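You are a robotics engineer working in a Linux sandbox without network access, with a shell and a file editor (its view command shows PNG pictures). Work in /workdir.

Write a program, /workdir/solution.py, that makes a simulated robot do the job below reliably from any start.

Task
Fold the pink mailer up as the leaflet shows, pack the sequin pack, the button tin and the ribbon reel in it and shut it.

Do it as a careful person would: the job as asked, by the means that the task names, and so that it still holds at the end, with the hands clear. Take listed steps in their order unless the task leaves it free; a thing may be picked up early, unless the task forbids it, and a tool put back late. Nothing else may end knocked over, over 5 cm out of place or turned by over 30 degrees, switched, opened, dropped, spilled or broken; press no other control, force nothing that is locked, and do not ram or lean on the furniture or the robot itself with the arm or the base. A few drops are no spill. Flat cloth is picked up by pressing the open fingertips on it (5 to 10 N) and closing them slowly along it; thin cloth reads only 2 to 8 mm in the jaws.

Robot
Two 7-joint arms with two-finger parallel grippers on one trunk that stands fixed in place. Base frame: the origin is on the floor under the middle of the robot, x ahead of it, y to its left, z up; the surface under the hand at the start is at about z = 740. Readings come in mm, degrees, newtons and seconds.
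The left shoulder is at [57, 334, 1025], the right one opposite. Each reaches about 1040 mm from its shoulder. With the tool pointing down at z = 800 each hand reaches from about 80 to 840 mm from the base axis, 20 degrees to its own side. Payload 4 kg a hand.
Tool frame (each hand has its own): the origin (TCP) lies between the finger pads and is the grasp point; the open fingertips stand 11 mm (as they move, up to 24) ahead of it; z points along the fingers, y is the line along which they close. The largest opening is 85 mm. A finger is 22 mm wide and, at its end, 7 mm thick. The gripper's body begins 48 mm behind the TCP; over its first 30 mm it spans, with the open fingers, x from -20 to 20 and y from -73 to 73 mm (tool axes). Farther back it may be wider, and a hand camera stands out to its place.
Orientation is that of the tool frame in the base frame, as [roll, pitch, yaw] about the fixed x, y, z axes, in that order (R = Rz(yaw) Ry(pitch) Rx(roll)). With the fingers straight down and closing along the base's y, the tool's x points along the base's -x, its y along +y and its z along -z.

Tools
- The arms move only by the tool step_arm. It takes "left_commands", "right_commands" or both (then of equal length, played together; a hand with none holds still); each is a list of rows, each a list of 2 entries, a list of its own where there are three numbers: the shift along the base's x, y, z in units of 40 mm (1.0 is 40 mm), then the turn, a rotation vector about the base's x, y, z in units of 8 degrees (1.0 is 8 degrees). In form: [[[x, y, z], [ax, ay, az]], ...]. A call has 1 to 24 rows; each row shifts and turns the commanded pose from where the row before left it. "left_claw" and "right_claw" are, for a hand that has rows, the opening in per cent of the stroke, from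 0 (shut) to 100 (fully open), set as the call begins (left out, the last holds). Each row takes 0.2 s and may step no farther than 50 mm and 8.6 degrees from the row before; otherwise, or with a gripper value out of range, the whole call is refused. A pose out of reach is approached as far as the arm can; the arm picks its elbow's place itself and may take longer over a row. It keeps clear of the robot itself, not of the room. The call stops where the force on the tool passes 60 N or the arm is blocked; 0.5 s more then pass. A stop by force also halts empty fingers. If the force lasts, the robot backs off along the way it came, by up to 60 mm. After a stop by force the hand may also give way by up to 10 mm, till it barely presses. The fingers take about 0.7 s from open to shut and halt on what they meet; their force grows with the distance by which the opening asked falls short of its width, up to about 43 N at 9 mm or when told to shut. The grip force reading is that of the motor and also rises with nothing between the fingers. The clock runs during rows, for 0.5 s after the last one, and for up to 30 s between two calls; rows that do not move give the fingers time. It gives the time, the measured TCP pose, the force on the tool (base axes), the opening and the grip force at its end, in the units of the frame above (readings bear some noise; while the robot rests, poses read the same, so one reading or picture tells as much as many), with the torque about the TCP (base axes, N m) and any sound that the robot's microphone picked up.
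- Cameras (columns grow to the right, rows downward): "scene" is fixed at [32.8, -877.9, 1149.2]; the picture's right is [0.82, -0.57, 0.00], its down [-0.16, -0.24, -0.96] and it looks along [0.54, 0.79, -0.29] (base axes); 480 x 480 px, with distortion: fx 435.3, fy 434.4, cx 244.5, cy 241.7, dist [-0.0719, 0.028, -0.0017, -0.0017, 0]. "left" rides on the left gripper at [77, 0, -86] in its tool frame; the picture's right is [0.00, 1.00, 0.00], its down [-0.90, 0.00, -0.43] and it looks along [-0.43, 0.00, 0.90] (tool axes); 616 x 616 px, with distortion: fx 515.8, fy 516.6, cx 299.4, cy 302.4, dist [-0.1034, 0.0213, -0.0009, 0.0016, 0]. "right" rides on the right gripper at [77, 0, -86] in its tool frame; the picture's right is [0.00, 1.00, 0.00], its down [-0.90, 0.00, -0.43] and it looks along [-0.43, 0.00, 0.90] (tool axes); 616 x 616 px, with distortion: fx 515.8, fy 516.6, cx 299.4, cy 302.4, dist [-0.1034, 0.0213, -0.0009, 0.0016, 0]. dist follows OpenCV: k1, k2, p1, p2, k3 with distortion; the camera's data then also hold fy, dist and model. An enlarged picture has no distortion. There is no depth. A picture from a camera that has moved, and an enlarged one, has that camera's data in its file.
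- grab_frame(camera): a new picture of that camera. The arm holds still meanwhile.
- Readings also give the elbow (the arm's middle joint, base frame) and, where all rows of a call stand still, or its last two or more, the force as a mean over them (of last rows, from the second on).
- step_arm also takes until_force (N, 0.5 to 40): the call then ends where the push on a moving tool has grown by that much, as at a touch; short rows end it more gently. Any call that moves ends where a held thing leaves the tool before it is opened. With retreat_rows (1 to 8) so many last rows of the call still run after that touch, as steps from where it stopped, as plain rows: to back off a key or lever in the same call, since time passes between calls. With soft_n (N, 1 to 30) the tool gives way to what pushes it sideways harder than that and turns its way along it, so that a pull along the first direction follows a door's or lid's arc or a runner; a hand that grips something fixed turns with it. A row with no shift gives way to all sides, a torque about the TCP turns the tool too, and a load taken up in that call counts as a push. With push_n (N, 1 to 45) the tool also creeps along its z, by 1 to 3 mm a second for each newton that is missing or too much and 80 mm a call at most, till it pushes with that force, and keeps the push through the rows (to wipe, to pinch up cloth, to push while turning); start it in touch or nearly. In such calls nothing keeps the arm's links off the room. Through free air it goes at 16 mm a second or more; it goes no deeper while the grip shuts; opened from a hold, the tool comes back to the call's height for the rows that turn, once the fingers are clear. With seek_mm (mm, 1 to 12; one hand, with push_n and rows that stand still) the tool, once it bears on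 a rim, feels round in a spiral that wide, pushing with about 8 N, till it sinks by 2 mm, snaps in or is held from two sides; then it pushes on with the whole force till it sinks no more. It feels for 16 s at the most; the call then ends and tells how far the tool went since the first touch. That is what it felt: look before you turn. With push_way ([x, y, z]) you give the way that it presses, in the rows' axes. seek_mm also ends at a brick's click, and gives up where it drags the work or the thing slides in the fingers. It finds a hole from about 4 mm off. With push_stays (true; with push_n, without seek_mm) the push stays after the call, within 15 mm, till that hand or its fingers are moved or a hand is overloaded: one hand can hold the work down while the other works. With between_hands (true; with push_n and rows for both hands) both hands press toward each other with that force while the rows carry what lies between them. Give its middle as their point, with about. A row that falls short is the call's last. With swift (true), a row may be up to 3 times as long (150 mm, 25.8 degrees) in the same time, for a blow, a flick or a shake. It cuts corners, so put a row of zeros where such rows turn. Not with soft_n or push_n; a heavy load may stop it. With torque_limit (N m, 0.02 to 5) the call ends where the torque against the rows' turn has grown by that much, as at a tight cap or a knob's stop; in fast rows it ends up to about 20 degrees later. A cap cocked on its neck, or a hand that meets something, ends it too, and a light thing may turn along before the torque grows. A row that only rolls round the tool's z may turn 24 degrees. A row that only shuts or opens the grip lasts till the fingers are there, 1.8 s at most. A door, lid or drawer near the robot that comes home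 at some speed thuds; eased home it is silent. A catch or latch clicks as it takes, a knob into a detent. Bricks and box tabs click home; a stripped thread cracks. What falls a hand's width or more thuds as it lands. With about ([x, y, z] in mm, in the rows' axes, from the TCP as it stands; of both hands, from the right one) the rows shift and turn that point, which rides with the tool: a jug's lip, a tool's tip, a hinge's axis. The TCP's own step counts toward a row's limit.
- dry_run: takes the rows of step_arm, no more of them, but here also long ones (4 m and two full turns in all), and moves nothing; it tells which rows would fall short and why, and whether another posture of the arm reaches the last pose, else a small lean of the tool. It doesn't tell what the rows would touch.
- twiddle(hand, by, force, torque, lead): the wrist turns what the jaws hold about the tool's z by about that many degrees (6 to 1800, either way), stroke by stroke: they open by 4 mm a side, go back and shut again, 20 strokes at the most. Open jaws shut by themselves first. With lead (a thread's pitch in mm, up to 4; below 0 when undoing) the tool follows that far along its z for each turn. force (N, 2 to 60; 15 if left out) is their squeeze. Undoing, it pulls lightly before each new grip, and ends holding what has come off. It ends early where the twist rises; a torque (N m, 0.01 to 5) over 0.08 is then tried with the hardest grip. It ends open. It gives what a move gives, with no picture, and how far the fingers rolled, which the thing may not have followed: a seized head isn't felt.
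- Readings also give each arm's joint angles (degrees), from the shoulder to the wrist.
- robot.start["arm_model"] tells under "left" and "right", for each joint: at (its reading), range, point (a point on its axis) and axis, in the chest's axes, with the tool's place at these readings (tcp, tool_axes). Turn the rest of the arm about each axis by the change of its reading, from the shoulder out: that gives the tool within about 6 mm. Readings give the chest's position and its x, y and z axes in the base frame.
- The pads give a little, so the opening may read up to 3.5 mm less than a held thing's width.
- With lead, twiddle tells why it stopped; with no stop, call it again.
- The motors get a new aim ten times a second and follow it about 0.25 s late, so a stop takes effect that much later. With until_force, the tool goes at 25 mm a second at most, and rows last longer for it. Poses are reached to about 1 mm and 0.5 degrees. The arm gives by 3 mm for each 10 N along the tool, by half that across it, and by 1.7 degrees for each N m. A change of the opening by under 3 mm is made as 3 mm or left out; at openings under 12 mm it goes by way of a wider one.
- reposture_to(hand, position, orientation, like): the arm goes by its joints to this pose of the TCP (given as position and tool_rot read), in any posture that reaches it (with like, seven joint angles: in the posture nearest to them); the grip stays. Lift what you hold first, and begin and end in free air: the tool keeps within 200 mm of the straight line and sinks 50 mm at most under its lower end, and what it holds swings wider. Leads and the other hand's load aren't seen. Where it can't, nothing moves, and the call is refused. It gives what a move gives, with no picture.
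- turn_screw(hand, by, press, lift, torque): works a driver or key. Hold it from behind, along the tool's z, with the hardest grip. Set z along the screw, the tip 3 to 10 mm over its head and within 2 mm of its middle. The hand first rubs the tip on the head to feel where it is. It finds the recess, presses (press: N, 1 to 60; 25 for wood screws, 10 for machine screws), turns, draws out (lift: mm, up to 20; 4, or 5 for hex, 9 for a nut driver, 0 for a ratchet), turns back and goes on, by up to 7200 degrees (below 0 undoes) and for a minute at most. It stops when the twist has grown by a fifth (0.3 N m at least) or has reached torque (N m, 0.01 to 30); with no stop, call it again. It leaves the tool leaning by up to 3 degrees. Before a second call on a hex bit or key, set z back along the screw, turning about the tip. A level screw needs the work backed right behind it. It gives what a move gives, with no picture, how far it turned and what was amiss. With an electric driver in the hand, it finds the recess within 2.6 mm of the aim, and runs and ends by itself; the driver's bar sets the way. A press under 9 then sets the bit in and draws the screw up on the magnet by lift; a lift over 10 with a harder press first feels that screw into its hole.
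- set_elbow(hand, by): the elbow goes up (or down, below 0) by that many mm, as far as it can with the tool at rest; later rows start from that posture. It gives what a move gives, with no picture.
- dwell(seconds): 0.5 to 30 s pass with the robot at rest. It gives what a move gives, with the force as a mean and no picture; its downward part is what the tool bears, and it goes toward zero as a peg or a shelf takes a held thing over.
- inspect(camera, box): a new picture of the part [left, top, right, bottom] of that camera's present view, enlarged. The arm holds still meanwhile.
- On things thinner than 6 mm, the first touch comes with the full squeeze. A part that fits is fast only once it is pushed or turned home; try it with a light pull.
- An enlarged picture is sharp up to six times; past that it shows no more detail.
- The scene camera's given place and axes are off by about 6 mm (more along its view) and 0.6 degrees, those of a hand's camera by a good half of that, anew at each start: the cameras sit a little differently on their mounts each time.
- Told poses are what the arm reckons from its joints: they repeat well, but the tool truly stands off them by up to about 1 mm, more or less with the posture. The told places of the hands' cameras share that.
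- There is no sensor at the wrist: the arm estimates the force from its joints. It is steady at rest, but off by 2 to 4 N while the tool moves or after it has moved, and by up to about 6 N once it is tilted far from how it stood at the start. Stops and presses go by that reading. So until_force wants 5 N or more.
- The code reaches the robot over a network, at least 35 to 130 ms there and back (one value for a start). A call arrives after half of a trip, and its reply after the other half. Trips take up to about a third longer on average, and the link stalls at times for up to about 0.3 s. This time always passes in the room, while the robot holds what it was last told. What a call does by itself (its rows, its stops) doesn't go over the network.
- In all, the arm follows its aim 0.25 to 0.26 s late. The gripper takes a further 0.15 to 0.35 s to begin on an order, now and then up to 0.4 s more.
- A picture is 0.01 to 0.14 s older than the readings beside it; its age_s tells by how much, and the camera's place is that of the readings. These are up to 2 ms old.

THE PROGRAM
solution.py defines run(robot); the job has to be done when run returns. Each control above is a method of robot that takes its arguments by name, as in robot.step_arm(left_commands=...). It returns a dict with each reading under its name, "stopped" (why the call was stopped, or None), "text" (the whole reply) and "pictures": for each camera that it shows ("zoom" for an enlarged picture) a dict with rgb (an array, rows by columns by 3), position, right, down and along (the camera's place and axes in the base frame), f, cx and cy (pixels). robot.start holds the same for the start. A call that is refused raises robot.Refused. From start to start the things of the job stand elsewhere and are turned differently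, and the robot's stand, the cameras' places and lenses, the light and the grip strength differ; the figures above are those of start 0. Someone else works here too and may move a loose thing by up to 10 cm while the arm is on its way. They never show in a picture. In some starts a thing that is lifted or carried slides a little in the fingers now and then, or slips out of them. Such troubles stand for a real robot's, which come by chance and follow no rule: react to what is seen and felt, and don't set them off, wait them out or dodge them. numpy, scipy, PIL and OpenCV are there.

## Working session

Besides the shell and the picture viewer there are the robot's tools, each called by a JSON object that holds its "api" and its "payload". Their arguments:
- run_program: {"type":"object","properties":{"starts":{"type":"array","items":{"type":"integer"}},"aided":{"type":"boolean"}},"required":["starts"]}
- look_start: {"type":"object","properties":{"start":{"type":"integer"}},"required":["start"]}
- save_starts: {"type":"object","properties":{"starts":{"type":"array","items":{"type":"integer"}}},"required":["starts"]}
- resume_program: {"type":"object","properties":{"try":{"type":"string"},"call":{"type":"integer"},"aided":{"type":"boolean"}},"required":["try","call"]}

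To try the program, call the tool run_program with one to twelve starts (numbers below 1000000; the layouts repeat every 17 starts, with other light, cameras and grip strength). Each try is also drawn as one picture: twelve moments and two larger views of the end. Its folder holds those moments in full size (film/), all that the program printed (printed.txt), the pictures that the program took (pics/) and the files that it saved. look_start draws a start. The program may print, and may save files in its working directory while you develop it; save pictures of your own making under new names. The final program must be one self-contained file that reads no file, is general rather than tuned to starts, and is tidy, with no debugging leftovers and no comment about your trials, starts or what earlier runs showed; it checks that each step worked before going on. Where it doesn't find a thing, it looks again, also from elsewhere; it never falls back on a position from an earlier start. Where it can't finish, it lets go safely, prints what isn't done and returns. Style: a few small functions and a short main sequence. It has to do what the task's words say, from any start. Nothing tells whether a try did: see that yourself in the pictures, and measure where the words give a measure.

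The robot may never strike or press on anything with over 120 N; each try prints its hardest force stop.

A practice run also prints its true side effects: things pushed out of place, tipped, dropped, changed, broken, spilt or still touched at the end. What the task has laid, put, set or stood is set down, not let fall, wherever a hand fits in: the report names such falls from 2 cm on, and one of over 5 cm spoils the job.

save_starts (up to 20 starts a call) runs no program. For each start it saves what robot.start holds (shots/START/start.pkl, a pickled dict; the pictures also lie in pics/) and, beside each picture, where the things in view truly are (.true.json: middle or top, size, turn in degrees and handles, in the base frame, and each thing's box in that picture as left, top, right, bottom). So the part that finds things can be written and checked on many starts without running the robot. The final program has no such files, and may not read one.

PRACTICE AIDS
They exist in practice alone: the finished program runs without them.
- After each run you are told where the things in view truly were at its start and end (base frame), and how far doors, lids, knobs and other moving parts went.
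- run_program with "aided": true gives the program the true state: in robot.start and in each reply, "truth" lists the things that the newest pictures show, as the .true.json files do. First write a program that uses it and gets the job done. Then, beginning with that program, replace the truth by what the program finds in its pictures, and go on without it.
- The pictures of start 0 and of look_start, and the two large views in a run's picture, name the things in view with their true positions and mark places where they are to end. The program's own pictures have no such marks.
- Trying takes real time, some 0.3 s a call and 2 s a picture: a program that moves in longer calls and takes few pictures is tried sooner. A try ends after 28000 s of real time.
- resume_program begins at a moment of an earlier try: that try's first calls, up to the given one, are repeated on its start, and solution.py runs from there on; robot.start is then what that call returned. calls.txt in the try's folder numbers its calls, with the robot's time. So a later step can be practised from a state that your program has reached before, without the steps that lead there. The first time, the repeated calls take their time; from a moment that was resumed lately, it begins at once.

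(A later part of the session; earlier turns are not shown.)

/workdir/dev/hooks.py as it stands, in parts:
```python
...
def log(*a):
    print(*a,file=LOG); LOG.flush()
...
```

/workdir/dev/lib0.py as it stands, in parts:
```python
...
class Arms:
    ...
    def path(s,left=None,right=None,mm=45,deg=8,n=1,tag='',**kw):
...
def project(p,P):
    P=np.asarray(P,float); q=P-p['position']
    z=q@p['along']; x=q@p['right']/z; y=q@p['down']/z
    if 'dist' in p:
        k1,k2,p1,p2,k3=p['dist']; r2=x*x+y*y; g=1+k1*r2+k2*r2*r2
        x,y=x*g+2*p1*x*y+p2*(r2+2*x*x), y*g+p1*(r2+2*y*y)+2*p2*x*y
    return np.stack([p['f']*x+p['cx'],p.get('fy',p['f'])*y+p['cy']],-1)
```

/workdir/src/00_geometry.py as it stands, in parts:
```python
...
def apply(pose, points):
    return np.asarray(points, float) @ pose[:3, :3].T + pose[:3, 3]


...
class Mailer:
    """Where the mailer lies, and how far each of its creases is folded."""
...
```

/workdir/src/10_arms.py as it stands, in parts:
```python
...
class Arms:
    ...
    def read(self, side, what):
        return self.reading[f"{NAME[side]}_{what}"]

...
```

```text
truly, parts that move: pink mailer left front ear turns from 90 (shut) to 0 (open) degrees: -0 at the start, -0 to -0 on the way, -0 at the end; pink mailer front wall turns from 90 (shut) to 0 (open) degrees: 0 at the start, 0 to 0 on the way, 0 at the end; pink mailer lid turns from 90 (shut) to 0 (open) degrees: -0 at the start, -0 to -0 on the way, -0 at the end; pink mailer left outer wall turns from 90 (shut) to 0 (open) degrees: -0 at the start, -0 to -0 on the way, -0 at the end; pink mailer left lid wing turns from 90 (shut) to 0 (open) degrees: 0 at the start, 0 to 0 on the way, 0 at the end; pink mailer tuck flap turns from 90 (shut) to 0 (open) degrees: -0 at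 the start, -0 to -0 on the way, -0 at the end; pink mailer left wall top turns from 90 (shut) to 0 (open) degrees: 0 at the start, 0 to 0 on the way, 0 at the end; pink mailer back wall turns from 90 (shut) to 0 (open) degrees: -0 at the start, -0 to -0 on the way, -0 at the end

start 11: the program ran to its end; ended at 11 s after 11 calls; force stops 0; side effects: none; picture: runs/027_start11/film.png
truly, at the start (base frame, mm): pink mailer middle [435.0, 40.0, 741.0], turned -103.0 degrees; sequin pack middle [408.0, 338.0, 748.0], turned 160.0 degrees; pink mailer inside top [438.0, 39.0, 743.0], turned -103.0 degrees; button tin middle [372.0, -260.0, 748.0], turned -61.0 degrees; ribbon reel middle [478.0, -236.0, 748.0], turned 131.0 degrees; pink mailer left wall top middle [472.0, 201.0, 741.0], turned to 0.0 degrees (shut 90.0, open 0.0); pink mailer left inner wall middle [480.0, 234.0, 741.0], turned to 0.0 degrees (shut 90.0, open 0.0); pink mailer left outer wall middle [464.0, 167.0, 741.0], turned to -0.0 degrees (shut 90.0, open 0.0); pink mailer left back ear middle [549.0, 138.0, 741.0], turned to 0.0 degrees (shut 90.0, open 0.0); pink mailer right inner wall middle [390.0, -154.0, 741.0], turned to 0.0 degrees (shut 90.0, open 0.0); pink mailer left front ear middle [375.0, 178.0, 741.0], turned to -0.0 degrees (shut 90.0, open 0.0); pink mailer right back ear middle [494.0, -98.0, 741.0], turned to 0.0 degrees (shut 90.0, open 0.0); pink mailer right wall top middle [397.0, -120.0, 741.0], turned to 0.0 degrees (shut 90.0, open 0.0); pink mailer right lid wing middle [585.0, -108.0, 741.0], turned to 0.0 degrees (shut 90.0, open 0.0); leaflet middle [726.0, -382.0, 873.0], turned -89.0 degrees; pink mailer right outer wall middle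 [405.0, -86.0, 741.0], turned to -0.0 degrees (shut 90.0, open 0.0)
truly, at the end (base frame, mm): pink mailer middle [435.0, 40.0, 741.0], turned -103.0 degrees; sequin pack middle [408.0, 338.0, 748.0], turned 160.0 degrees; pink mailer inside top [438.0, 39.0, 743.0], turned -103.0 degrees; button tin middle [372.0, -260.0, 748.0], turned -61.0 degrees; ribbon reel middle [478.0, -236.0, 748.0], turned 131.0 degrees; pink mailer left inner wall middle [480.0, 234.0, 741.0], turned to 0.0 degrees (shut 90.0, open 0.0); pink mailer left wall top middle [472.0, 201.0, 741.0], turned to 0.0 degrees (shut 90.0, open 0.0); pink mailer right back ear middle [494.0, -98.0, 741.0], turned to 0.0 degrees (shut 90.0, open 0.0); pink mailer left outer wall middle [464.0, 167.0, 741.0], turned to -0.0 degrees (shut 90.0, open 0.0); pink mailer right lid wing middle [585.0, -108.0, 741.0], turned to 0.0 degrees (shut 90.0, open 0.0); pink mailer right inner wall middle [390.0, -154.0, 741.0], turned to 0.0 degrees (shut 90.0, open 0.0); pink mailer right wall top middle [397.0, -120.0, 741.0], turned to 0.0 degrees (shut 90.0, open 0.0); pink mailer left back ear middle [549.0, 138.0, 741.0], turned to 0.0 degrees (shut 90.0, open 0.0); pink mailer right outer wall middle [405.0, -86.0, 741.0], turned to -0.0 degrees (shut 90.0, open 0.0); pink mailer left front ear middle [375.0, 178.0, 741.0], turned to -0.0 degrees (shut 90.0, open 0.0); pink mailer back wall middle [523.0, 20.0, 741.0], turned to -0.0 degrees (shut 90.0, open 0.0)
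truly, parts that move: pink mailer left wall top turns from 90 (shut) to 0 (open) degrees: 0 at the start, 0 to 0 on the way, 0 at the end; pink mailer left inner wall turns from 90 (shut) to 0 (open) degrees: 0 at the start, 0 to 0 on the way, 0 at the end; pink mailer left outer wall turns from 90 (shut) to 0 (open) degrees: -0 at the start, -0 to -0 on the way, -0 at the end; pink mailer left back ear turns from 90 (shut) to 0 (open) degrees: 0 at the start, 0 to 0 on the way, 0 at the end; pink mailer right inner wall turns from 90 (shut) to 0 (open) degrees: 0 at the start, 0 to 0 on the way, 0 at the end; pink mailer left front ear turns from 90 (shut) to 0 (open) degrees: -0 at the start, -0 to -0 on the way, -0 at the end; pink mailer right back ear turns from 90 (shut) to 0 (open) degrees: 0 at the start, 0 to 0 on the way, 0 at the end; pink mailer right wall top turns from 90 (shut) to 0 (open) degrees: 0 at the start, 0 to 0 on the way, 0 at the end

start 12: the program ran to its end; ended at 9 s after 10 calls; force stops 0; side effects: none; picture: runs/027_start12/film.png
truly, at the start (base frame, mm): pink mailer middle [489.0, 87.0, 741.0], turned 165.0 degrees; sequin pack middle [324.0, 274.0, 748.0], turned 64.0 degrees; pink mailer inside top [487.0, 83.0, 743.0], turned 165.0 degrees; button tin middle [273.0, -185.0, 748.0], turned 52.0 degrees; ribbon reel middle [433.0, -253.0, 748.0], turned -156.0 degrees; pink mailer front wall middle [512.0, 174.0, 741.0], turned to 0.0 degrees (shut 90.0, open 0.0); pink mailer right front ear middle [395.0, 205.0, 741.0], turned to -0.0 degrees (shut 90.0, open 0.0); pink mailer tuck flap middle [419.0, -168.0, 741.0], turned to -0.0 degrees (shut 90.0, open 0.0); pink mailer left front ear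 middle [629.0, 141.0, 741.0], turned to -0.0 degrees (shut 90.0, open 0.0); pink mailer right outer wall middle [363.0, 121.0, 741.0], turned to -0.0 degrees (shut 90.0, open 0.0); pink mailer lid middle [441.0, -86.0, 741.0], turned to -0.0 degrees (shut 90.0, open 0.0); pink mailer left outer wall middle [614.0, 53.0, 741.0], turned to -0.0 degrees (shut 90.0, open 0.0); pink mailer right wall top middle [329.0, 130.0, 741.0], turned to 0.0 degrees (shut 90.0, open 0.0); pink mailer left lid wing middle [548.0, -116.0, 741.0], turned to 0.0 degrees (shut 90.0, open 0.0); pink mailer right lid wing middle [335.0, -58.0, 741.0], turned to 0.0 degrees (shut 90.0, open 0.0); pink mailer back wall middle [465.0, -1.0, 741.0], turned to -0.0 degrees (shut 90.0, open 0.0)
truly, at the end (base frame, mm): pink mailer middle [489.0, 87.0, 741.0], turned 165.0 degrees; sequin pack middle [324.0, 274.0, 748.0], turned 64.0 degrees; pink mailer inside top [487.0, 83.0, 743.0], turned 165.0 degrees; button tin middle [273.0, -185.0, 748.0], turned 52.0 degrees; ribbon reel middle [433.0, -253.0, 748.0], turned -156.0 degrees; pink mailer left lid wing middle [548.0, -116.0, 741.0], turned to 0.0 degrees (shut 90.0, open 0.0); pink mailer front wall middle [512.0, 174.0, 741.0], turned to 0.0 degrees (shut 90.0, open 0.0); pink mailer tuck flap middle [419.0, -168.0, 741.0], turned to -0.0 degrees (shut 90.0, open 0.0); pink mailer lid middle [441.0, -86.0, 741.0], turned to -0.0 degrees (shut 90.0, open 0.0); pink mailer right front ear middle [395.0, 205.0, 741.0], turned to -0.0 degrees (shut 90.0, open 0.0); pink mailer left back ear middle [582.0, -31.0, 741.0], turned to 0.0 degrees (shut 90.0, open 0.0); pink mailer left front ear middle [629.0, 141.0, 741.0], turned to -0.0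 degrees (shut 90.0, open 0.0); pink mailer back wall middle [465.0, -1.0, 741.0], turned to -0.0 degrees (shut 90.0, open 0.0); pink mailer right outer wall middle [363.0, 121.0, 741.0], turned to -0.0 degrees (shut 90.0, open 0.0); pink mailer right lid wing middle [335.0, -58.0, 741.0], turned to 0.0 degrees (shut 90.0, open 0.0); pink mailer right wall top middle [329.0, 130.0, 741.0], turned to 0.0 degrees (shut 90.0, open 0.0)
truly, parts that move: pink mailer front wall turns from 90 (shut) to 0 (open) degrees: 0 at the start, 0 to 0 on the way, 0 at the end; pink mailer right front ear turns from 90 (shut) to 0 (open) degrees: -0 at the start, -0 to -0 on the way, -0 at the end; pink mailer tuck flap turns from 90 (shut) to 0 (open) degrees: -0 at the start, -0 to -0 on the way, -0 at the end; pink mailer left front ear turns from 90 (shut) to 0 (open) degrees: -0 at the start, -0 to -0 on the way, -0 at the end; pink mailer right outer wall turns from 90 (shut) to 0 (open) degrees: -0 at the start, -0 to -0 on the way, -0 at the end; pink mailer lid turns from 90 (shut) to 0 (open) degrees: -0 at the start, -0 to -0 on the way, -0 at the end; pink mailer left outer wall turns from 90 (shut) to 0 (open) degrees: -0 at the start, -0 to -0 on the way, -0 at the end; pink mailer right wall top turns from 90 (shut) to 0 (open) degrees: 0 at the start, 0 to 0 on the way, 0 at the end

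start 13: the program ran to its end; ended at 28 s after 11 calls; force stops 0; side effects: none; picture: runs/027_start13/film.png
truly, at the start (base frame, mm): pink mailer middle [450.0, -106.0, 741.0], turned -99.0 degrees; sequin pack middle [648.0, 205.0, 748.0], turned -165.0 degrees; pink mailer inside top [454.0, -107.0, 743.0], turned -99.0 degrees; button tin middle [464.0, -458.0, 748.0], turned -153.0 degrees; ribbon reel middle [568.0, -389.0, 748.0], turned 111.0 degrees; pink mailer left wall top middle [475.0, 57.0, 741.0], turned to 0.0 degrees (shut 90.0, open 0.0); pink mailer left outer wall middle [470.0, 22.0, 741.0], turned to -0.0 degrees (shut 90.0, open 0.0); pink mailer left inner wall middle [481.0, 91.0, 741.0], turned to 0.0 degrees (shut 90.0, open 0.0); pink mailer left front ear middle [380.0, 27.0, 741.0], turned to -0.0 degrees (shut 90.0, open 0.0); pink mailer left back ear middle [557.0, 0.0, 741.0], turned to 0.0 degrees (shut 90.0, open 0.0); pink mailer front wall middle [361.0, -92.0, 741.0], turned to 0.0 degrees (shut 90.0, open 0.0); pink mailer back wall middle [539.0, -120.0, 741.0], turned to -0.0 degrees (shut 90.0, open 0.0); pink mailer right inner wall middle [419.0, -303.0, 741.0], turned to 0.0 degrees (shut 90.0, open 0.0); pink mailer left lid wing middle [645.0, -25.0, 741.0], turned to 0.0 degrees (shut 90.0, open 0.0); pink mailer right wall top middle [424.0, -269.0, 741.0], turned to 0.0 degrees (shut 90.0, open 0.0); pink mailer right back ear middle [519.0, -240.0, 741.0], turned to 0.0 degrees (shut 90.0, open 0.0)
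truly, at the end (base frame, mm): pink mailer middle [450.0, -106.0, 741.0], turned -99.0 degrees; sequin pack middle [648.0, 205.0, 748.0], turned -165.0 degrees; pink mailer inside top [454.0, -107.0, 743.0], turned -99.0 degrees; button tin middle [464.0, -458.0, 748.0], turned -153.0 degrees; ribbon reel middle [568.0, -389.0, 748.0], turned 111.0 degrees; pink mailer back wall middle [539.0, -120.0, 741.0], turned to -0.0 degrees (shut 90.0, open 0.0); pink mailer right back ear middle [519.0, -240.0, 741.0], turned to 0.0 degrees (shut 90.0, open 0.0); pink mailer right outer wall middle [430.0, -235.0, 741.0], turned to -0.0 degrees (shut 90.0, open 0.0); pink mailer right wall top middle [424.0, -269.0, 741.0], turned to 0.0 degrees (shut 90.0, open 0.0); pink mailer lid middle [627.0, -134.0, 741.0], turned to -0.0 degrees (shut 90.0, open 0.0); pink mailer right lid wing middle [611.0, -243.0, 741.0], turned to 0.0 degrees (shut 90.0, open 0.0); pink mailer right inner wall middle [419.0, -303.0, 741.0], turned to 0.0 degrees (shut 90.0, open 0.0); pink mailer front wall middle [361.0, -92.0, 741.0], turned to 0.0 degrees (shut 90.0, open 0.0); pink mailer left inner wall middle [481.0, 91.0, 741.0], turned to 0.0 degrees (shut 90.0, open 0.0); pink mailer right front ear middle [343.0, -212.0, 741.0], turned to -0.0 degrees (shut 90.0, open 0.0); pink mailer left back ear middle [557.0, 0.0, 741.0], turned to 0.0 degrees (shut 90.0, open 0.0)
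truly, parts that move: pink mailer left wall top turns from 90 (shut) to 0 (open) degrees: 0 at the start, 0 to 0 on the way, 0 at the end; pink mailer left outer wall turns from 90 (shut) to 0 (open) degrees: -0 at the start, -0 to -0 on the way, -0 at the end; pink mailer left inner wall turns from 90 (shut) to 0 (open) degrees: 0 at the start, 0 to 0 on the way, 0 at the end; pink mailer left front ear turns from 90 (shut) to 0 (open) degrees: -0 at the start, -0 to -0 on the way, -0 at the end; pink mailer left back ear turns from 90 (shut) to 0 (open) degrees: 0 at the start, 0 to 0 on the way, 0 at the end; pink mailer front wall turns from 90 (shut) to 0 (open) degrees: 0 at the start, 0 to 0 on the way, 0 at the end; pink mailer back wall turns from 90 (shut) to 0 (open) degrees: -0 at the start, -0 to -0 on the way, -0 at the end; pink mailer right inner wall turns from 90 (shut) to 0 (open) degrees: 0 at the start, 0 to 0 on the way, 0 at the end

start 15: the program ran to its end; ended at 8 s after 10 calls; force stops 0; side effects: none; picture: runs/027_start15/film.png
truly, at the start (base frame, mm): pink mailer middle [530.0, -3.0, 741.0], turned -94.0 degrees; sequin pack middle [460.0, 423.0, 748.0], turned 19.0 degrees; pink mailer inside top [534.0, -4.0, 743.0], turned -94.0 degrees; button tin middle [371.0, -319.0, 748.0], turned 6.0 degrees; ribbon reel middle [487.0, -328.0, 748.0], turned 5.0 degrees; pink mailer left inner wall middle [544.0, 195.0, 741.0], turned to 0.0 degrees (shut 90.0, open 0.0); pink mailer left wall top middle [542.0, 161.0, 741.0], turned to 0.0 degrees (shut 90.0, open 0.0); pink mailer left outer wall middle [539.0, 126.0, 741.0], turned to -0.0 degrees (shut 90.0, open 0.0); pink mailer left front ear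 middle [450.0, 124.0, 741.0], turned to -0.0 degrees (shut 90.0, open 0.0); pink mailer left back ear middle [627.0, 111.0, 741.0], turned to 0.0 degrees (shut 90.0, open 0.0); pink mailer right inner wall middle [516.0, -202.0, 741.0], turned to 0.0 degrees (shut 90.0, open 0.0); pink mailer front wall middle [440.0, 3.0, 741.0], turned to 0.0 degrees (shut 90.0, open 0.0); pink mailer right wall top middle [518.0, -168.0, 741.0], turned to 0.0 degrees (shut 90.0, open 0.0); pink mailer right outer wall middle [521.0, -133.0, 741.0], turned to -0.0 degrees (shut 90.0, open 0.0); pink mailer left lid wing middle [717.0, 94.0, 741.0], turned to 0.0 degrees (shut 90.0, open 0.0); pink mailer right front ear middle [432.0, -118.0, 741.0], turned to -0.0 degrees (shut 90.0, open 0.0)
truly, at the end (base frame, mm): pink mailer middle [530.0, -3.0, 741.0], turned -94.0 degrees; sequin pack middle [460.0, 423.0, 748.0], turned 19.0 degrees; pink mailer inside top [534.0, -4.0, 743.0], turned -94.0 degrees; button tin middle [371.0, -319.0, 748.0], turned 6.0 degrees; ribbon reel middle [487.0, -328.0, 748.0], turned 5.0 degrees; pink mailer right wall top middle [518.0, -168.0, 741.0], turned to 0.0 degrees (shut 90.0, open 0.0); pink mailer right inner wall middle [516.0, -202.0, 741.0], turned to 0.0 degrees (shut 90.0, open 0.0); pink mailer right outer wall middle [521.0, -133.0, 741.0], turned to -0.0 degrees (shut 90.0, open 0.0); pink mailer left inner wall middle [544.0, 195.0, 741.0], turned to 0.0 degrees (shut 90.0, open 0.0); pink mailer right front ear middle [432.0, -118.0, 741.0], turned to -0.0 degrees (shut 90.0, open 0.0); pink mailer left wall top middle [542.0, 161.0, 741.0], turned to 0.0 degrees (shut 90.0, open 0.0); pink mailer right back ear middle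 [610.0, -130.0, 741.0], turned to 0.0 degrees (shut 90.0, open 0.0); pink mailer left outer wall middle [539.0, 126.0, 741.0], turned to -0.0 degrees (shut 90.0, open 0.0); pink mailer left front ear middle [450.0, 124.0, 741.0], turned to -0.0 degrees (shut 90.0, open 0.0); pink mailer front wall middle [440.0, 3.0, 741.0], turned to 0.0 degrees (shut 90.0, open 0.0); pink mailer left back ear middle [627.0, 111.0, 741.0], turned to 0.0 degrees (shut 90.0, open 0.0)
truly, parts that move: pink mailer left inner wall turns from 90 (shut) to 0 (open) degrees: 0 at the start, 0 to 0 on the way, 0 at the end; pink mailer left wall top turns from 90 (shut) to 0 (open) degrees: 0 at the start, 0 to 0 on the way, 0 at the end; pink mailer left outer wall turns from 90 (shut) to 0 (open) degrees: -0 at the start, -0 to -0 on the way, -0 at the end; pink mailer left front ear turns from 90 (shut) to 0 (open) degrees: -0 at the start, -0 to -0 on the way, -0 at the end; pink mailer left back ear turns from 90 (shut) to 0 (open) degrees: 0 at the start, 0 to 0 on the way, 0 at the end; pink mailer right inner wall turns from 90 (shut) to 0 (open) degrees: 0 at the start, 0 to 0 on the way, 0 at the end; pink mailer front wall turns from 90 (shut) to 0 (open) degrees: 0 at the start, 0 to 0 on the way, 0 at the end; pink mailer right wall top turns from 90 (shut) to 0 (open) degrees: 0 at the start, 0 to 0 on the way, 0 at the end
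```

```bash
cd /workdir
python3 - <<'EOF'
import pickle,cv2,numpy as np
rows=[]
for s in (4,7,12):
    d=pickle.load(open(f'runs/027_start{s}/survey.pkl','rb'))
    rows.append(np.hstack([cv2.resize(v['pic']['rgb'][:,:,::-1],(270,270),interpolation=cv2.INTER_AREA) for v in d['views']]))
print({k:(v if k!='rgb' else v.shape) for k,v in d['views'][0]['pic'].items()})
cv2.imwrite('dev/a.png',np.vstack(rows))
EOF
```

```text
{'position': array([ 312.4,  174.8, 1227.1]), 'right': array([-0.0024,  0.9951, -0.0983]), 'down': array([0.9021, 0.0446, 0.4292]), 'along': array([ 0.4315, -0.0877, -0.8979]), 'f': 515.8, 'cx': 299.4, 'cy': 302.4, 'fy': 516.6, 'dist': array([-0.1034,  0.0213, -0.0009,  0.0016,  0.    ]), 'model': 'radial', 'age_s': 0.022, 'rgb': (616, 616, 3)}
```

View /workdir/dev/a.png

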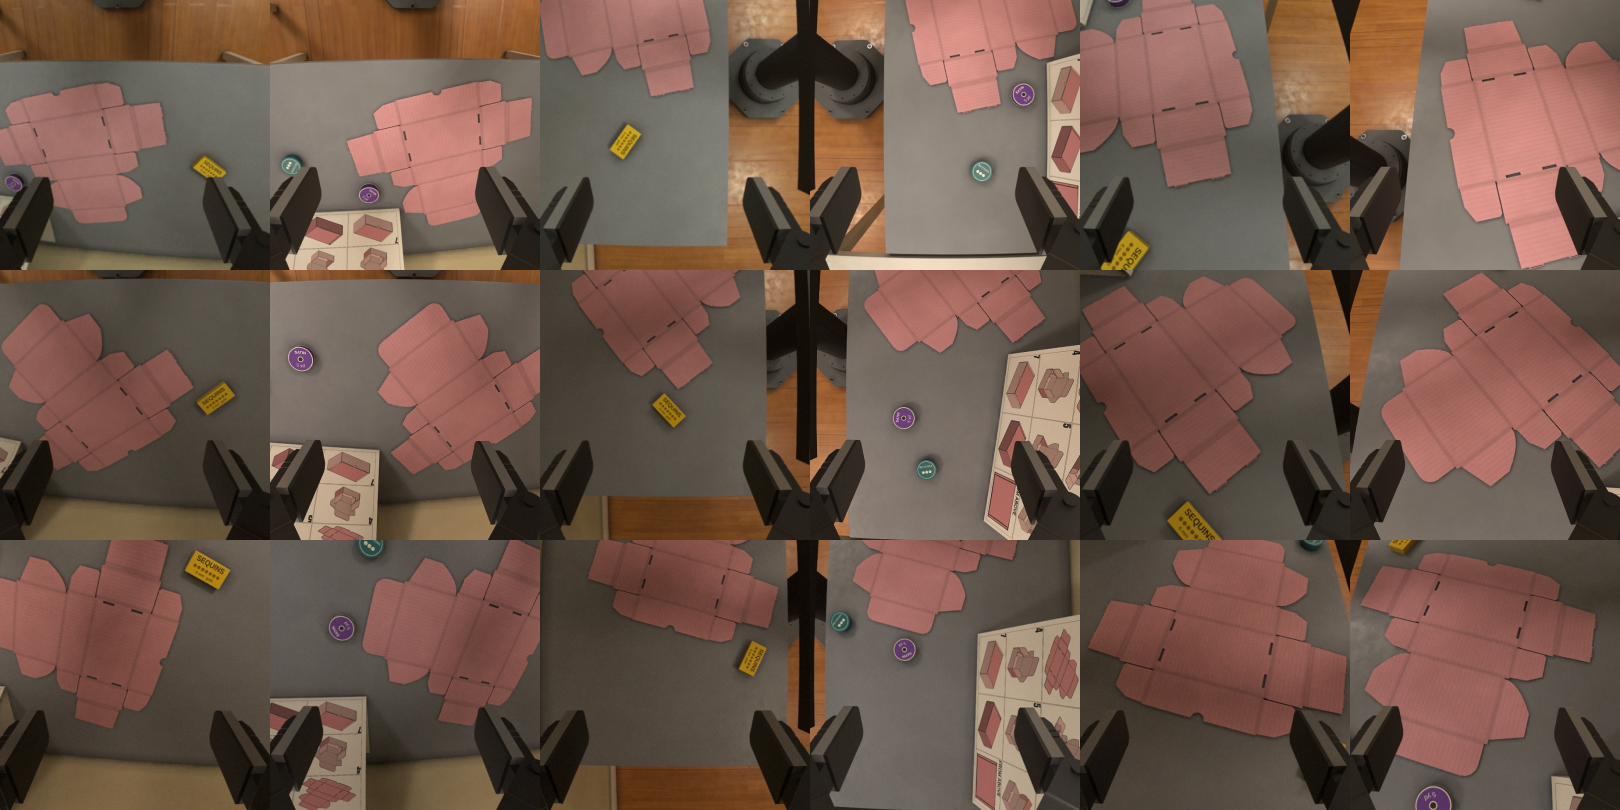

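```bash
cd /workdir && cat > /tmp/col.py <<'EOF'
import pickle,cv2,numpy as np,glob,sys
sys.path.insert(0,'dev'); from util import *
exec(open('src/00_geometry.py').read())
H=np.zeros((400,400))
for f in sorted(glob.glob('runs/027_*/survey.pkl')):
    d=pickle.load(open(f,'rb')); T=d['truth']; b=Mailer(*d['place']); line=f.split('/')[1][4:]
    for v in d['views'][2:4]:
        p=v['pic']; L=np.log(cv2.GaussianBlur(p['rgb'].astype(np.float32),(0,0),1)+4); ab=np.dstack([L[...,0]-L[...,1],L[...,2]-L[...,1],L[...,1]])
        s=ab[:400:3,::3].reshape(-1,3); g=s[(np.abs(s[:,0]-0.08)<0.25)&(np.abs(s[:,1]+0.08)<0.25)]; ref=np.median(g,0); ab-=ref
        line+=f"\n  ref {np.round(ref,2)}"
        def at(P,r):
            uv=project(p,P)
            if uv.min()<r or uv.max()>615-r: return None
            u,w=uv.astype(int); return np.round(np.median(ab[w-r:w+r,u-r:u+r].reshape(-1,3),0),2)
        for n in ('sequin pack','button tin','ribbon reel'):
            c=at(np.add(T[n]['centre'],(0,0,9)),14)
            if c is not None: line+=f" {n.split()[1]} {c}"
        line+=f" pink {at(apply(b.pose,(v['side']*130,0,3)),6)}"
        H+=np.histogram2d(ab[...,1].ravel(),ab[...,0].ravel(),400,[[-2,1.2],[-1.6,1.6]])[0]
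    print(line)
im=cv2.applyColorMap((np.log1p(H)/np.log1p(H.max())*255).astype(np.uint8)[::-1],cv2.COLORMAP_JET); im=cv2.resize(im,(800,800))
for a in np.arange(-1.5,1.6,0.5): cv2.putText(im,f'{a}',(int((a+1.6)*250)-10,795),0,0.4,(255,255,255)); cv2.line(im,(int((a+1.6)*250),0),(int((a+1.6)*250),780),(90,90,90))
for b in np.arange(-1.5,1.2,0.5): cv2.putText(im,f'{b}',(0,int((1.2-b)*250)),0,0.4,(255,255,255)); cv2.line(im,(30,int((1.2-b)*250)),(800,int((1.2-b)*250)),(90,90,90))
cv2.imwrite('dev/a.png',im)
EOF
python3 /tmp/col.py
```

```text
start0
  ref [ 0.07 -0.05  4.41] pack [ 0.17 -1.2   0.47] pink [0.33 0.03 0.28]
  ref [ 0.08 -0.1   4.77] tin [-0.51  0.01 -0.15] reel [ 0.38  0.64 -0.53] pink [ 0.34  0.02 -0.08]
start1
  ref [ 0.1  -0.11  4.34] pack [ 0.19 -1.37  0.36] pink [0.37 0.   0.02]
  ref [ 0.1  -0.06  4.5 ] tin [-0.52  0.01 -0.06] reel [ 0.38  0.62 -0.48] pink None
start11
  ref [ 0.1  -0.1   4.47] pack [ 0.18 -1.27  0.43] pink [0.34 0.02 0.17]
  ref [ 0.07 -0.04  4.65] tin [-0.49 -0.   -0.11] reel [ 0.37  0.61 -0.51] pink [0.32 0.02 0.08]
start12
  ref [ 0.12 -0.15  4.24] pack [ 0.18 -1.29  0.48] pink [ 0.38 -0.01 -0.05]
  ref [ 0.08 -0.09  4.63] tin [-0.48  0.   -0.07] reel [ 0.35  0.59 -0.48] pink None
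start13
  ref [ 0.08 -0.12  4.39] pack [ 0.21 -1.39  0.2 ] pink [0.35 0.02 0.19]
  ref [ 0.12 -0.13  4.66] tin [-0.46  0.02  0.06] reel [ 0.38  0.65 -0.38] pink [0.31 0.04 0.19]
start15
  ref [ 0.11 -0.1   4.55] pack [ 0.18 -1.33  0.37] pink [ 0.37 -0.02 -0.08]
  ref [ 0.1  -0.07  4.58] tin [-0.5  -0.01 -0.09] reel [ 0.4   0.65 -0.52] pink [0.32 0.01 0.11]
start4
  ref [ 0.02 -0.09  4.67] pack [ 0.19 -1.5   0.33] pink [0.35 0.   0.04]
  ref [ 0.07 -0.08  4.88] tin [-0.29 -0.01  0.06] reel [ 0.39  0.6  -0.59] pink [0.31 0.01 0.14]
start5
  ref [ 0.12 -0.12  4.5 ] pack [ 0.19 -1.44  0.38] pink [0.34 0.03 0.19]
  ref [ 0.1  -0.08  4.54] tin [-0.43 -0.01 -0.04] reel [ 0.38  0.63 -0.47] pink [0.33 0.02 0.13]
start7
  ref [ 0.09 -0.13  4.33] pack [ 0.19 -1.6   0.37] pink None
  ref [ 0.1  -0.09  4.69] tin [-0.41 -0.   -0.01] reel [ 0.38  0.62 -0.45] pink None
start8
  ref [ 0.06 -0.07  4.68] pack [ 0.19 -1.33  0.19] pink [0.34 0.01 0.11]
  ref [ 0.1  -0.06  4.76] tin [-0.43 -0.03 -0.14] reel [ 0.34  0.58 -0.45] pink None
```

View /workdir/dev/a.png

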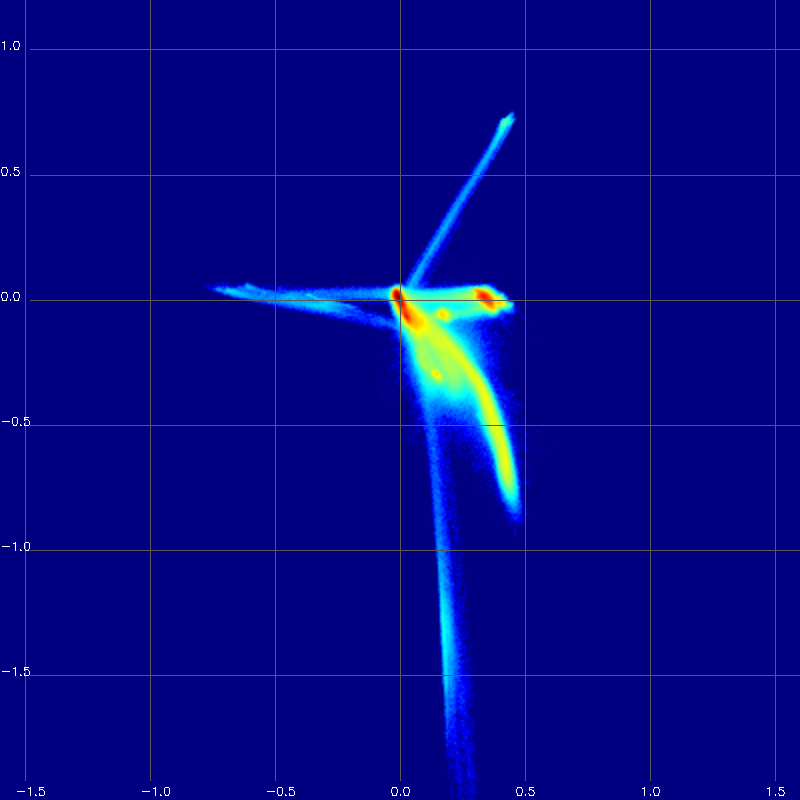

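```bash
cd /workdir && ls -la . src dev && cat src/00_geometry.py src/10_arms.py
```

```text
.:
total 64
drwxr-xr-x  8 agent agent  4096 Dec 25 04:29 .
drwxr-xr-x 22 root  root   4096 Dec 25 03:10 ..
drwxr-xr-x  2 agent agent  4096 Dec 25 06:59 dev
drwxr-xr-x  2 agent agent  4096 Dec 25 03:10 pics
drwxr-xr-x 39 agent agent  4096 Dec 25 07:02 runs
drwxr-xr-x 19 agent agent  4096 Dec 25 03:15 shots
-rw-r--r--  1 agent agent 25098 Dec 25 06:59 solution.py
drwxr-xr-x  2 agent agent  4096 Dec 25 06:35 src
drwxr-xr-x  3 agent agent  4096 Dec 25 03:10 start0

dev:
total 4084
drwxr-xr-x 2 agent agent    4096 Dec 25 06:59 .
drwxr-xr-x 8 agent agent    4096 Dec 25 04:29 ..
-rw-r--r-- 1 agent agent  107134 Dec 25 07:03 a.png
-rw-r--r-- 1 agent agent 2495953 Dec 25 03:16 all_scene.png
-rw-r--r-- 1 agent agent 1483886 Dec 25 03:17 b.png
-rwxr-xr-x 1 agent agent     121 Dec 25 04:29 build.sh
-rw-r--r-- 1 agent agent     945 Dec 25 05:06 chk.py
-rw-r--r-- 1 agent agent    2935 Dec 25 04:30 fake.py
-rw-r--r-- 1 agent agent    6758 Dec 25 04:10 geo.py
-rw-r--r-- 1 agent agent    5133 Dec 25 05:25 hooks.py
-rw-r--r-- 1 agent agent    2024 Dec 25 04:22 layouts.py
-rw-r--r-- 1 agent agent    4864 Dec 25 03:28 lib0.py
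-rw-r--r-- 1 agent agent     545 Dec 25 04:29 offline.py
-rw-r--r-- 1 agent agent     928 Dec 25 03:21 sheet.py
-rw-r--r-- 1 agent agent    1592 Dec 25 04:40 swivel.py
-rw-r--r-- 1 agent agent     686 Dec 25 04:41 t1.py
-rw-r--r-- 1 agent agent     839 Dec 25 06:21 t2.py
-rw-r--r-- 1 agent agent     751 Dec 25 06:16 t3.py
-rw-r--r-- 1 agent agent     813 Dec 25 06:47 t4.py
-rw-r--r-- 1 agent agent     849 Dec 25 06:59 t5.py
-rw-r--r-- 1 agent agent     948 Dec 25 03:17 util.py

src:
total 32
drwxr-xr-x 2 agent agent 4096 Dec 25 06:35 .
drwxr-xr-x 8 agent agent 4096 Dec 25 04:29 ..
-rw-r--r-- 1 agent agent 4292 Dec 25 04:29 00_geometry.py
-rw-r--r-- 1 agent agent 3464 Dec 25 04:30 10_arms.py
-rw-r--r-- 1 agent agent 8130 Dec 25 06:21 30_fold.py
-rw-r--r-- 1 agent agent 3230 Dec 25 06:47 50_shut.py
"""Fold the pink mailer, pack the three things in it and shut it.

Lengths are in mm, angles in degrees, poses are 4 x 4 matrices. The mailer's own frame lies on the
table under the middle of its floor, with x to the right and y toward the lid. A side is -1 (left)
or +1 (right) and also names the hand on that side.
"""
import cv2
import numpy as np
from scipy import ndimage
from scipy.optimize import least_squares
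from scipy.spatial.transform import Rotation

LEFT, RIGHT = -1, 1
NAME = {LEFT: "left", RIGHT: "right"}
TABLE_Z = 740.0
CARD = 3.0


class Failed(Exception):
    """A step did not work, and trying it again has not helped."""


# ---------------------------------------------------------------- geometry

def unit(v):
    return np.asarray(v, float) / np.linalg.norm(v)


def shift(x=0.0, y=0.0, z=0.0):
    pose = np.eye(4)
    pose[:3, 3] = x, y, z
    return pose


def turn(x=0.0, y=0.0, z=0.0):
    pose = np.eye(4)
    pose[:3, :3] = Rotation.from_rotvec([x, y, z], degrees=True).as_matrix()
    return pose


def apply(pose, points):
    return np.asarray(points, float) @ pose[:3, :3].T + pose[:3, 3]


def aim(tips, back, camera):
    """Pose of a hand from its fingertips, the way to its wrist and the way to its camera."""
    z = -unit(back)
    x = unit(camera - z * (z @ camera))
    pose = shift(*tips)
    pose[:3, :3] = np.column_stack([x, np.cross(z, x), z])
    return pose


def leaning(side, angle, y=0.0):
    """The way to the wrist of a hand that leans to its own side."""
    return side * np.sin(np.radians(angle)), y, np.cos(np.radians(angle))


def tip_reach(width):
    """How far the fingertips stand ahead of the TCP at this opening."""
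    return np.sqrt(57.5 ** 2 - (width / 2 - 5.7) ** 2) - 33


# ---------------------------------------------------------------- the mailer

def make_panels():
    """name: (parent, point on the hinge, hinge axis, outline), all as the blank lies flat."""
    def mirrored(half):
        return half + [(-x, y) for x, y in half[::-1]]

    ear = [(95, 61.5), (145, 61.5), (149.5, 66), (149.5, 105), (125, 118.5), (95, 120)]
    wing = [(87, 125), (96, 126.5), (105, 131), (114, 138), (123, 147), (133, 160), (141, 173), (141, 211), (87, 231)]
    panels = {
        "floor": (None, (0, 0), (1, 0), mirrored([(98.2, -59), (98.2, 59)])),
        "front": ("floor", (0, -59), (-1, 0), mirrored([(95, -121), (95, -59)])),
        "back": ("floor", (0, 59), (1, 0), mirrored([(95, 59), (95, 122)])),
        "lid": ("back", (0, 122), (1, 0), mirrored([(87, 122), (87, 236.3)])),
        "tuck": ("lid", (0, 236.3), (1, 0), mirrored([(82, 236.3), (82, 275), (77, 287), (64, 293.5)])),
    }
    for side, name in NAME.items():
        for part, parent, hinge, outline in (
                ("outer", "floor", 98.2, [(98.2, -60.3), (161.4, -60.3), (161.4, 60.3), (98.2, 60.3)]),
                ("top", f"{name} outer", 161.4, [(161.4, -56.5), (168.2, -56.5), (168.2, 56.5), (161.4, 56.5)]),
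                ("inner", f"{name} top", 168.2, [(168.2, -56.5), (228.5, -53), (228.5, 53), (168.2, 56.5)]),
                ("front ear", "front", 95, [(x, -y) for x, y in ear[::-1]]),
                ("back ear", "back", 95, ear),
                ("wing", "lid", 87, wing)):
            panels[f"{name} {part}"] = parent, (side * hinge, 0), (0, -side), [(side * x, y) for x, y in outline[::side]]
    return panels


PANELS = make_panels()


class Mailer:
    """Where the mailer lies, and how far each of its creases is folded."""

    def __init__(self, x, y, yaw):
        self.place = np.array([x, y, yaw], float)
        self.angles = dict.fromkeys(PANELS, 0.0)

    @property
    def pose(self):
        return shift(*self.place[:2], TABLE_Z) @ turn(z=self.place[2])

    def panel(self, name, changed=None):
        """Takes a panel from the flat blank to the base frame, with some angles changed if given."""
        parent, (x, y), axis, _ = PANELS[name]
        if parent is None:
            return self.pose
        angle = (changed or {}).get(name, self.angles[name])
        fold = shift(x, y, CARD / 2) @ turn(*np.multiply(axis, angle)) @ shift(-x, -y, -CARD / 2)
        return self.panel(parent, changed) @ fold

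    def aim(self, tips, back, camera):
        return self.pose @ aim(tips, back, camera)


# ---------------------------------------------------------------- the arms

class Arms:
    """Moves the hands. A hand's pose has the tool's axes and lies between the two fingertips."""

    def __init__(self, robot):
        self.robot = robot
        self.reading = robot.start
        self.goal = {side: self.tcp(side) for side in NAME}
        self.width = {side: self.opening(side) for side in NAME}

    def read(self, side, what):
        return self.reading[f"{NAME[side]}_{what}"]

    def opening(self, side):
        return float(np.clip(self.read(side, "gripper_width"), 0, 85))

    def tcp(self, side):
        pose = shift(*self.read(side, "position"))
        pose[:3, :3] = Rotation.from_euler("xyz", self.read(side, "tool_rot"), degrees=True).as_matrix()
        return pose

    def tips(self, side):
        return self.tcp(side) @ shift(z=tip_reach(self.opening(side)))

    def move(self, side, *path, width=None, **options):
        return self.move_both({side: path}, {} if width is None else {side: width}, **options)

    def move_both(self, paths, widths=None, step=45.0, least=1, **options):
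        """Leads the hands through their poses, `step` mm a row at most. True if nothing stopped them."""
        self.width.update(widths or {})
        rows = {side: [] for side in paths}
        for k in range(max(map(len, paths.values()))):
            legs = {}
            for side, path in paths.items():
                old, new = self.goal[side], path[min(k, len(path) - 1)] @ shift(z=-tip_reach(self.width[side]))
                legs[side] = (new[:3, 3] - old[:3, 3], Rotation.from_matrix(new[:3, :3] @ old[:3, :3].T).as_rotvec(degrees=True))
                self.goal[side] = new
            count = int(np.ceil(max(max(np.linalg.norm(way) / step, np.linalg.norm(angle) / 8.4, least)
                                    for way, angle in legs.values())))
            for side, (way, angle) in legs.items():
                rows[side] += [[list(way / count / 40), list(angle / count / 8)]] * count
        options.update({f"{NAME[side]}_claw": width / 0.85 for side, width in (widths or {}).items()})
        for first in range(0, max(map(len, rows.values())), 24):
            commands = {f"{NAME[side]}_commands": rows[side][first:first + 24] for side in rows}
            self.reading = self.robot.step_arm(**commands, **options)
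            if self.reading["stopped"] or "out of reach" in self.reading["text"]:
                self.goal.update({side: self.tcp(side) for side in (NAME if self.reading["stopped"] else paths)})
                return False
        return True

    def here(self, side):
        """The pose that the hand was last sent to."""
        return self.goal[side] @ shift(z=tip_reach(self.width[side]))

    def grip(self, side, width):
        self.move(side, self.here(side), width=width, least=4)
        return self.opening(side)

    def settle(self, side, joints):
        """Keeps the hand where it is, but brings the arm's joints back near these angles."""
        if np.abs(np.subtract(self.read(side, "joint angles"), joints)).max() > 12:
            goal = self.goal[side]
            self.reading = self.robot.reposture_to(
                hand=NAME[side], position=list(goal[:3, 3]), like=list(joints),
                orientation=list(Rotation.from_matrix(goal[:3, :3]).as_euler("xyz", degrees=True)))

    def wait(self, seconds):
        self.reading = self.robot.dwell(seconds=seconds)
```

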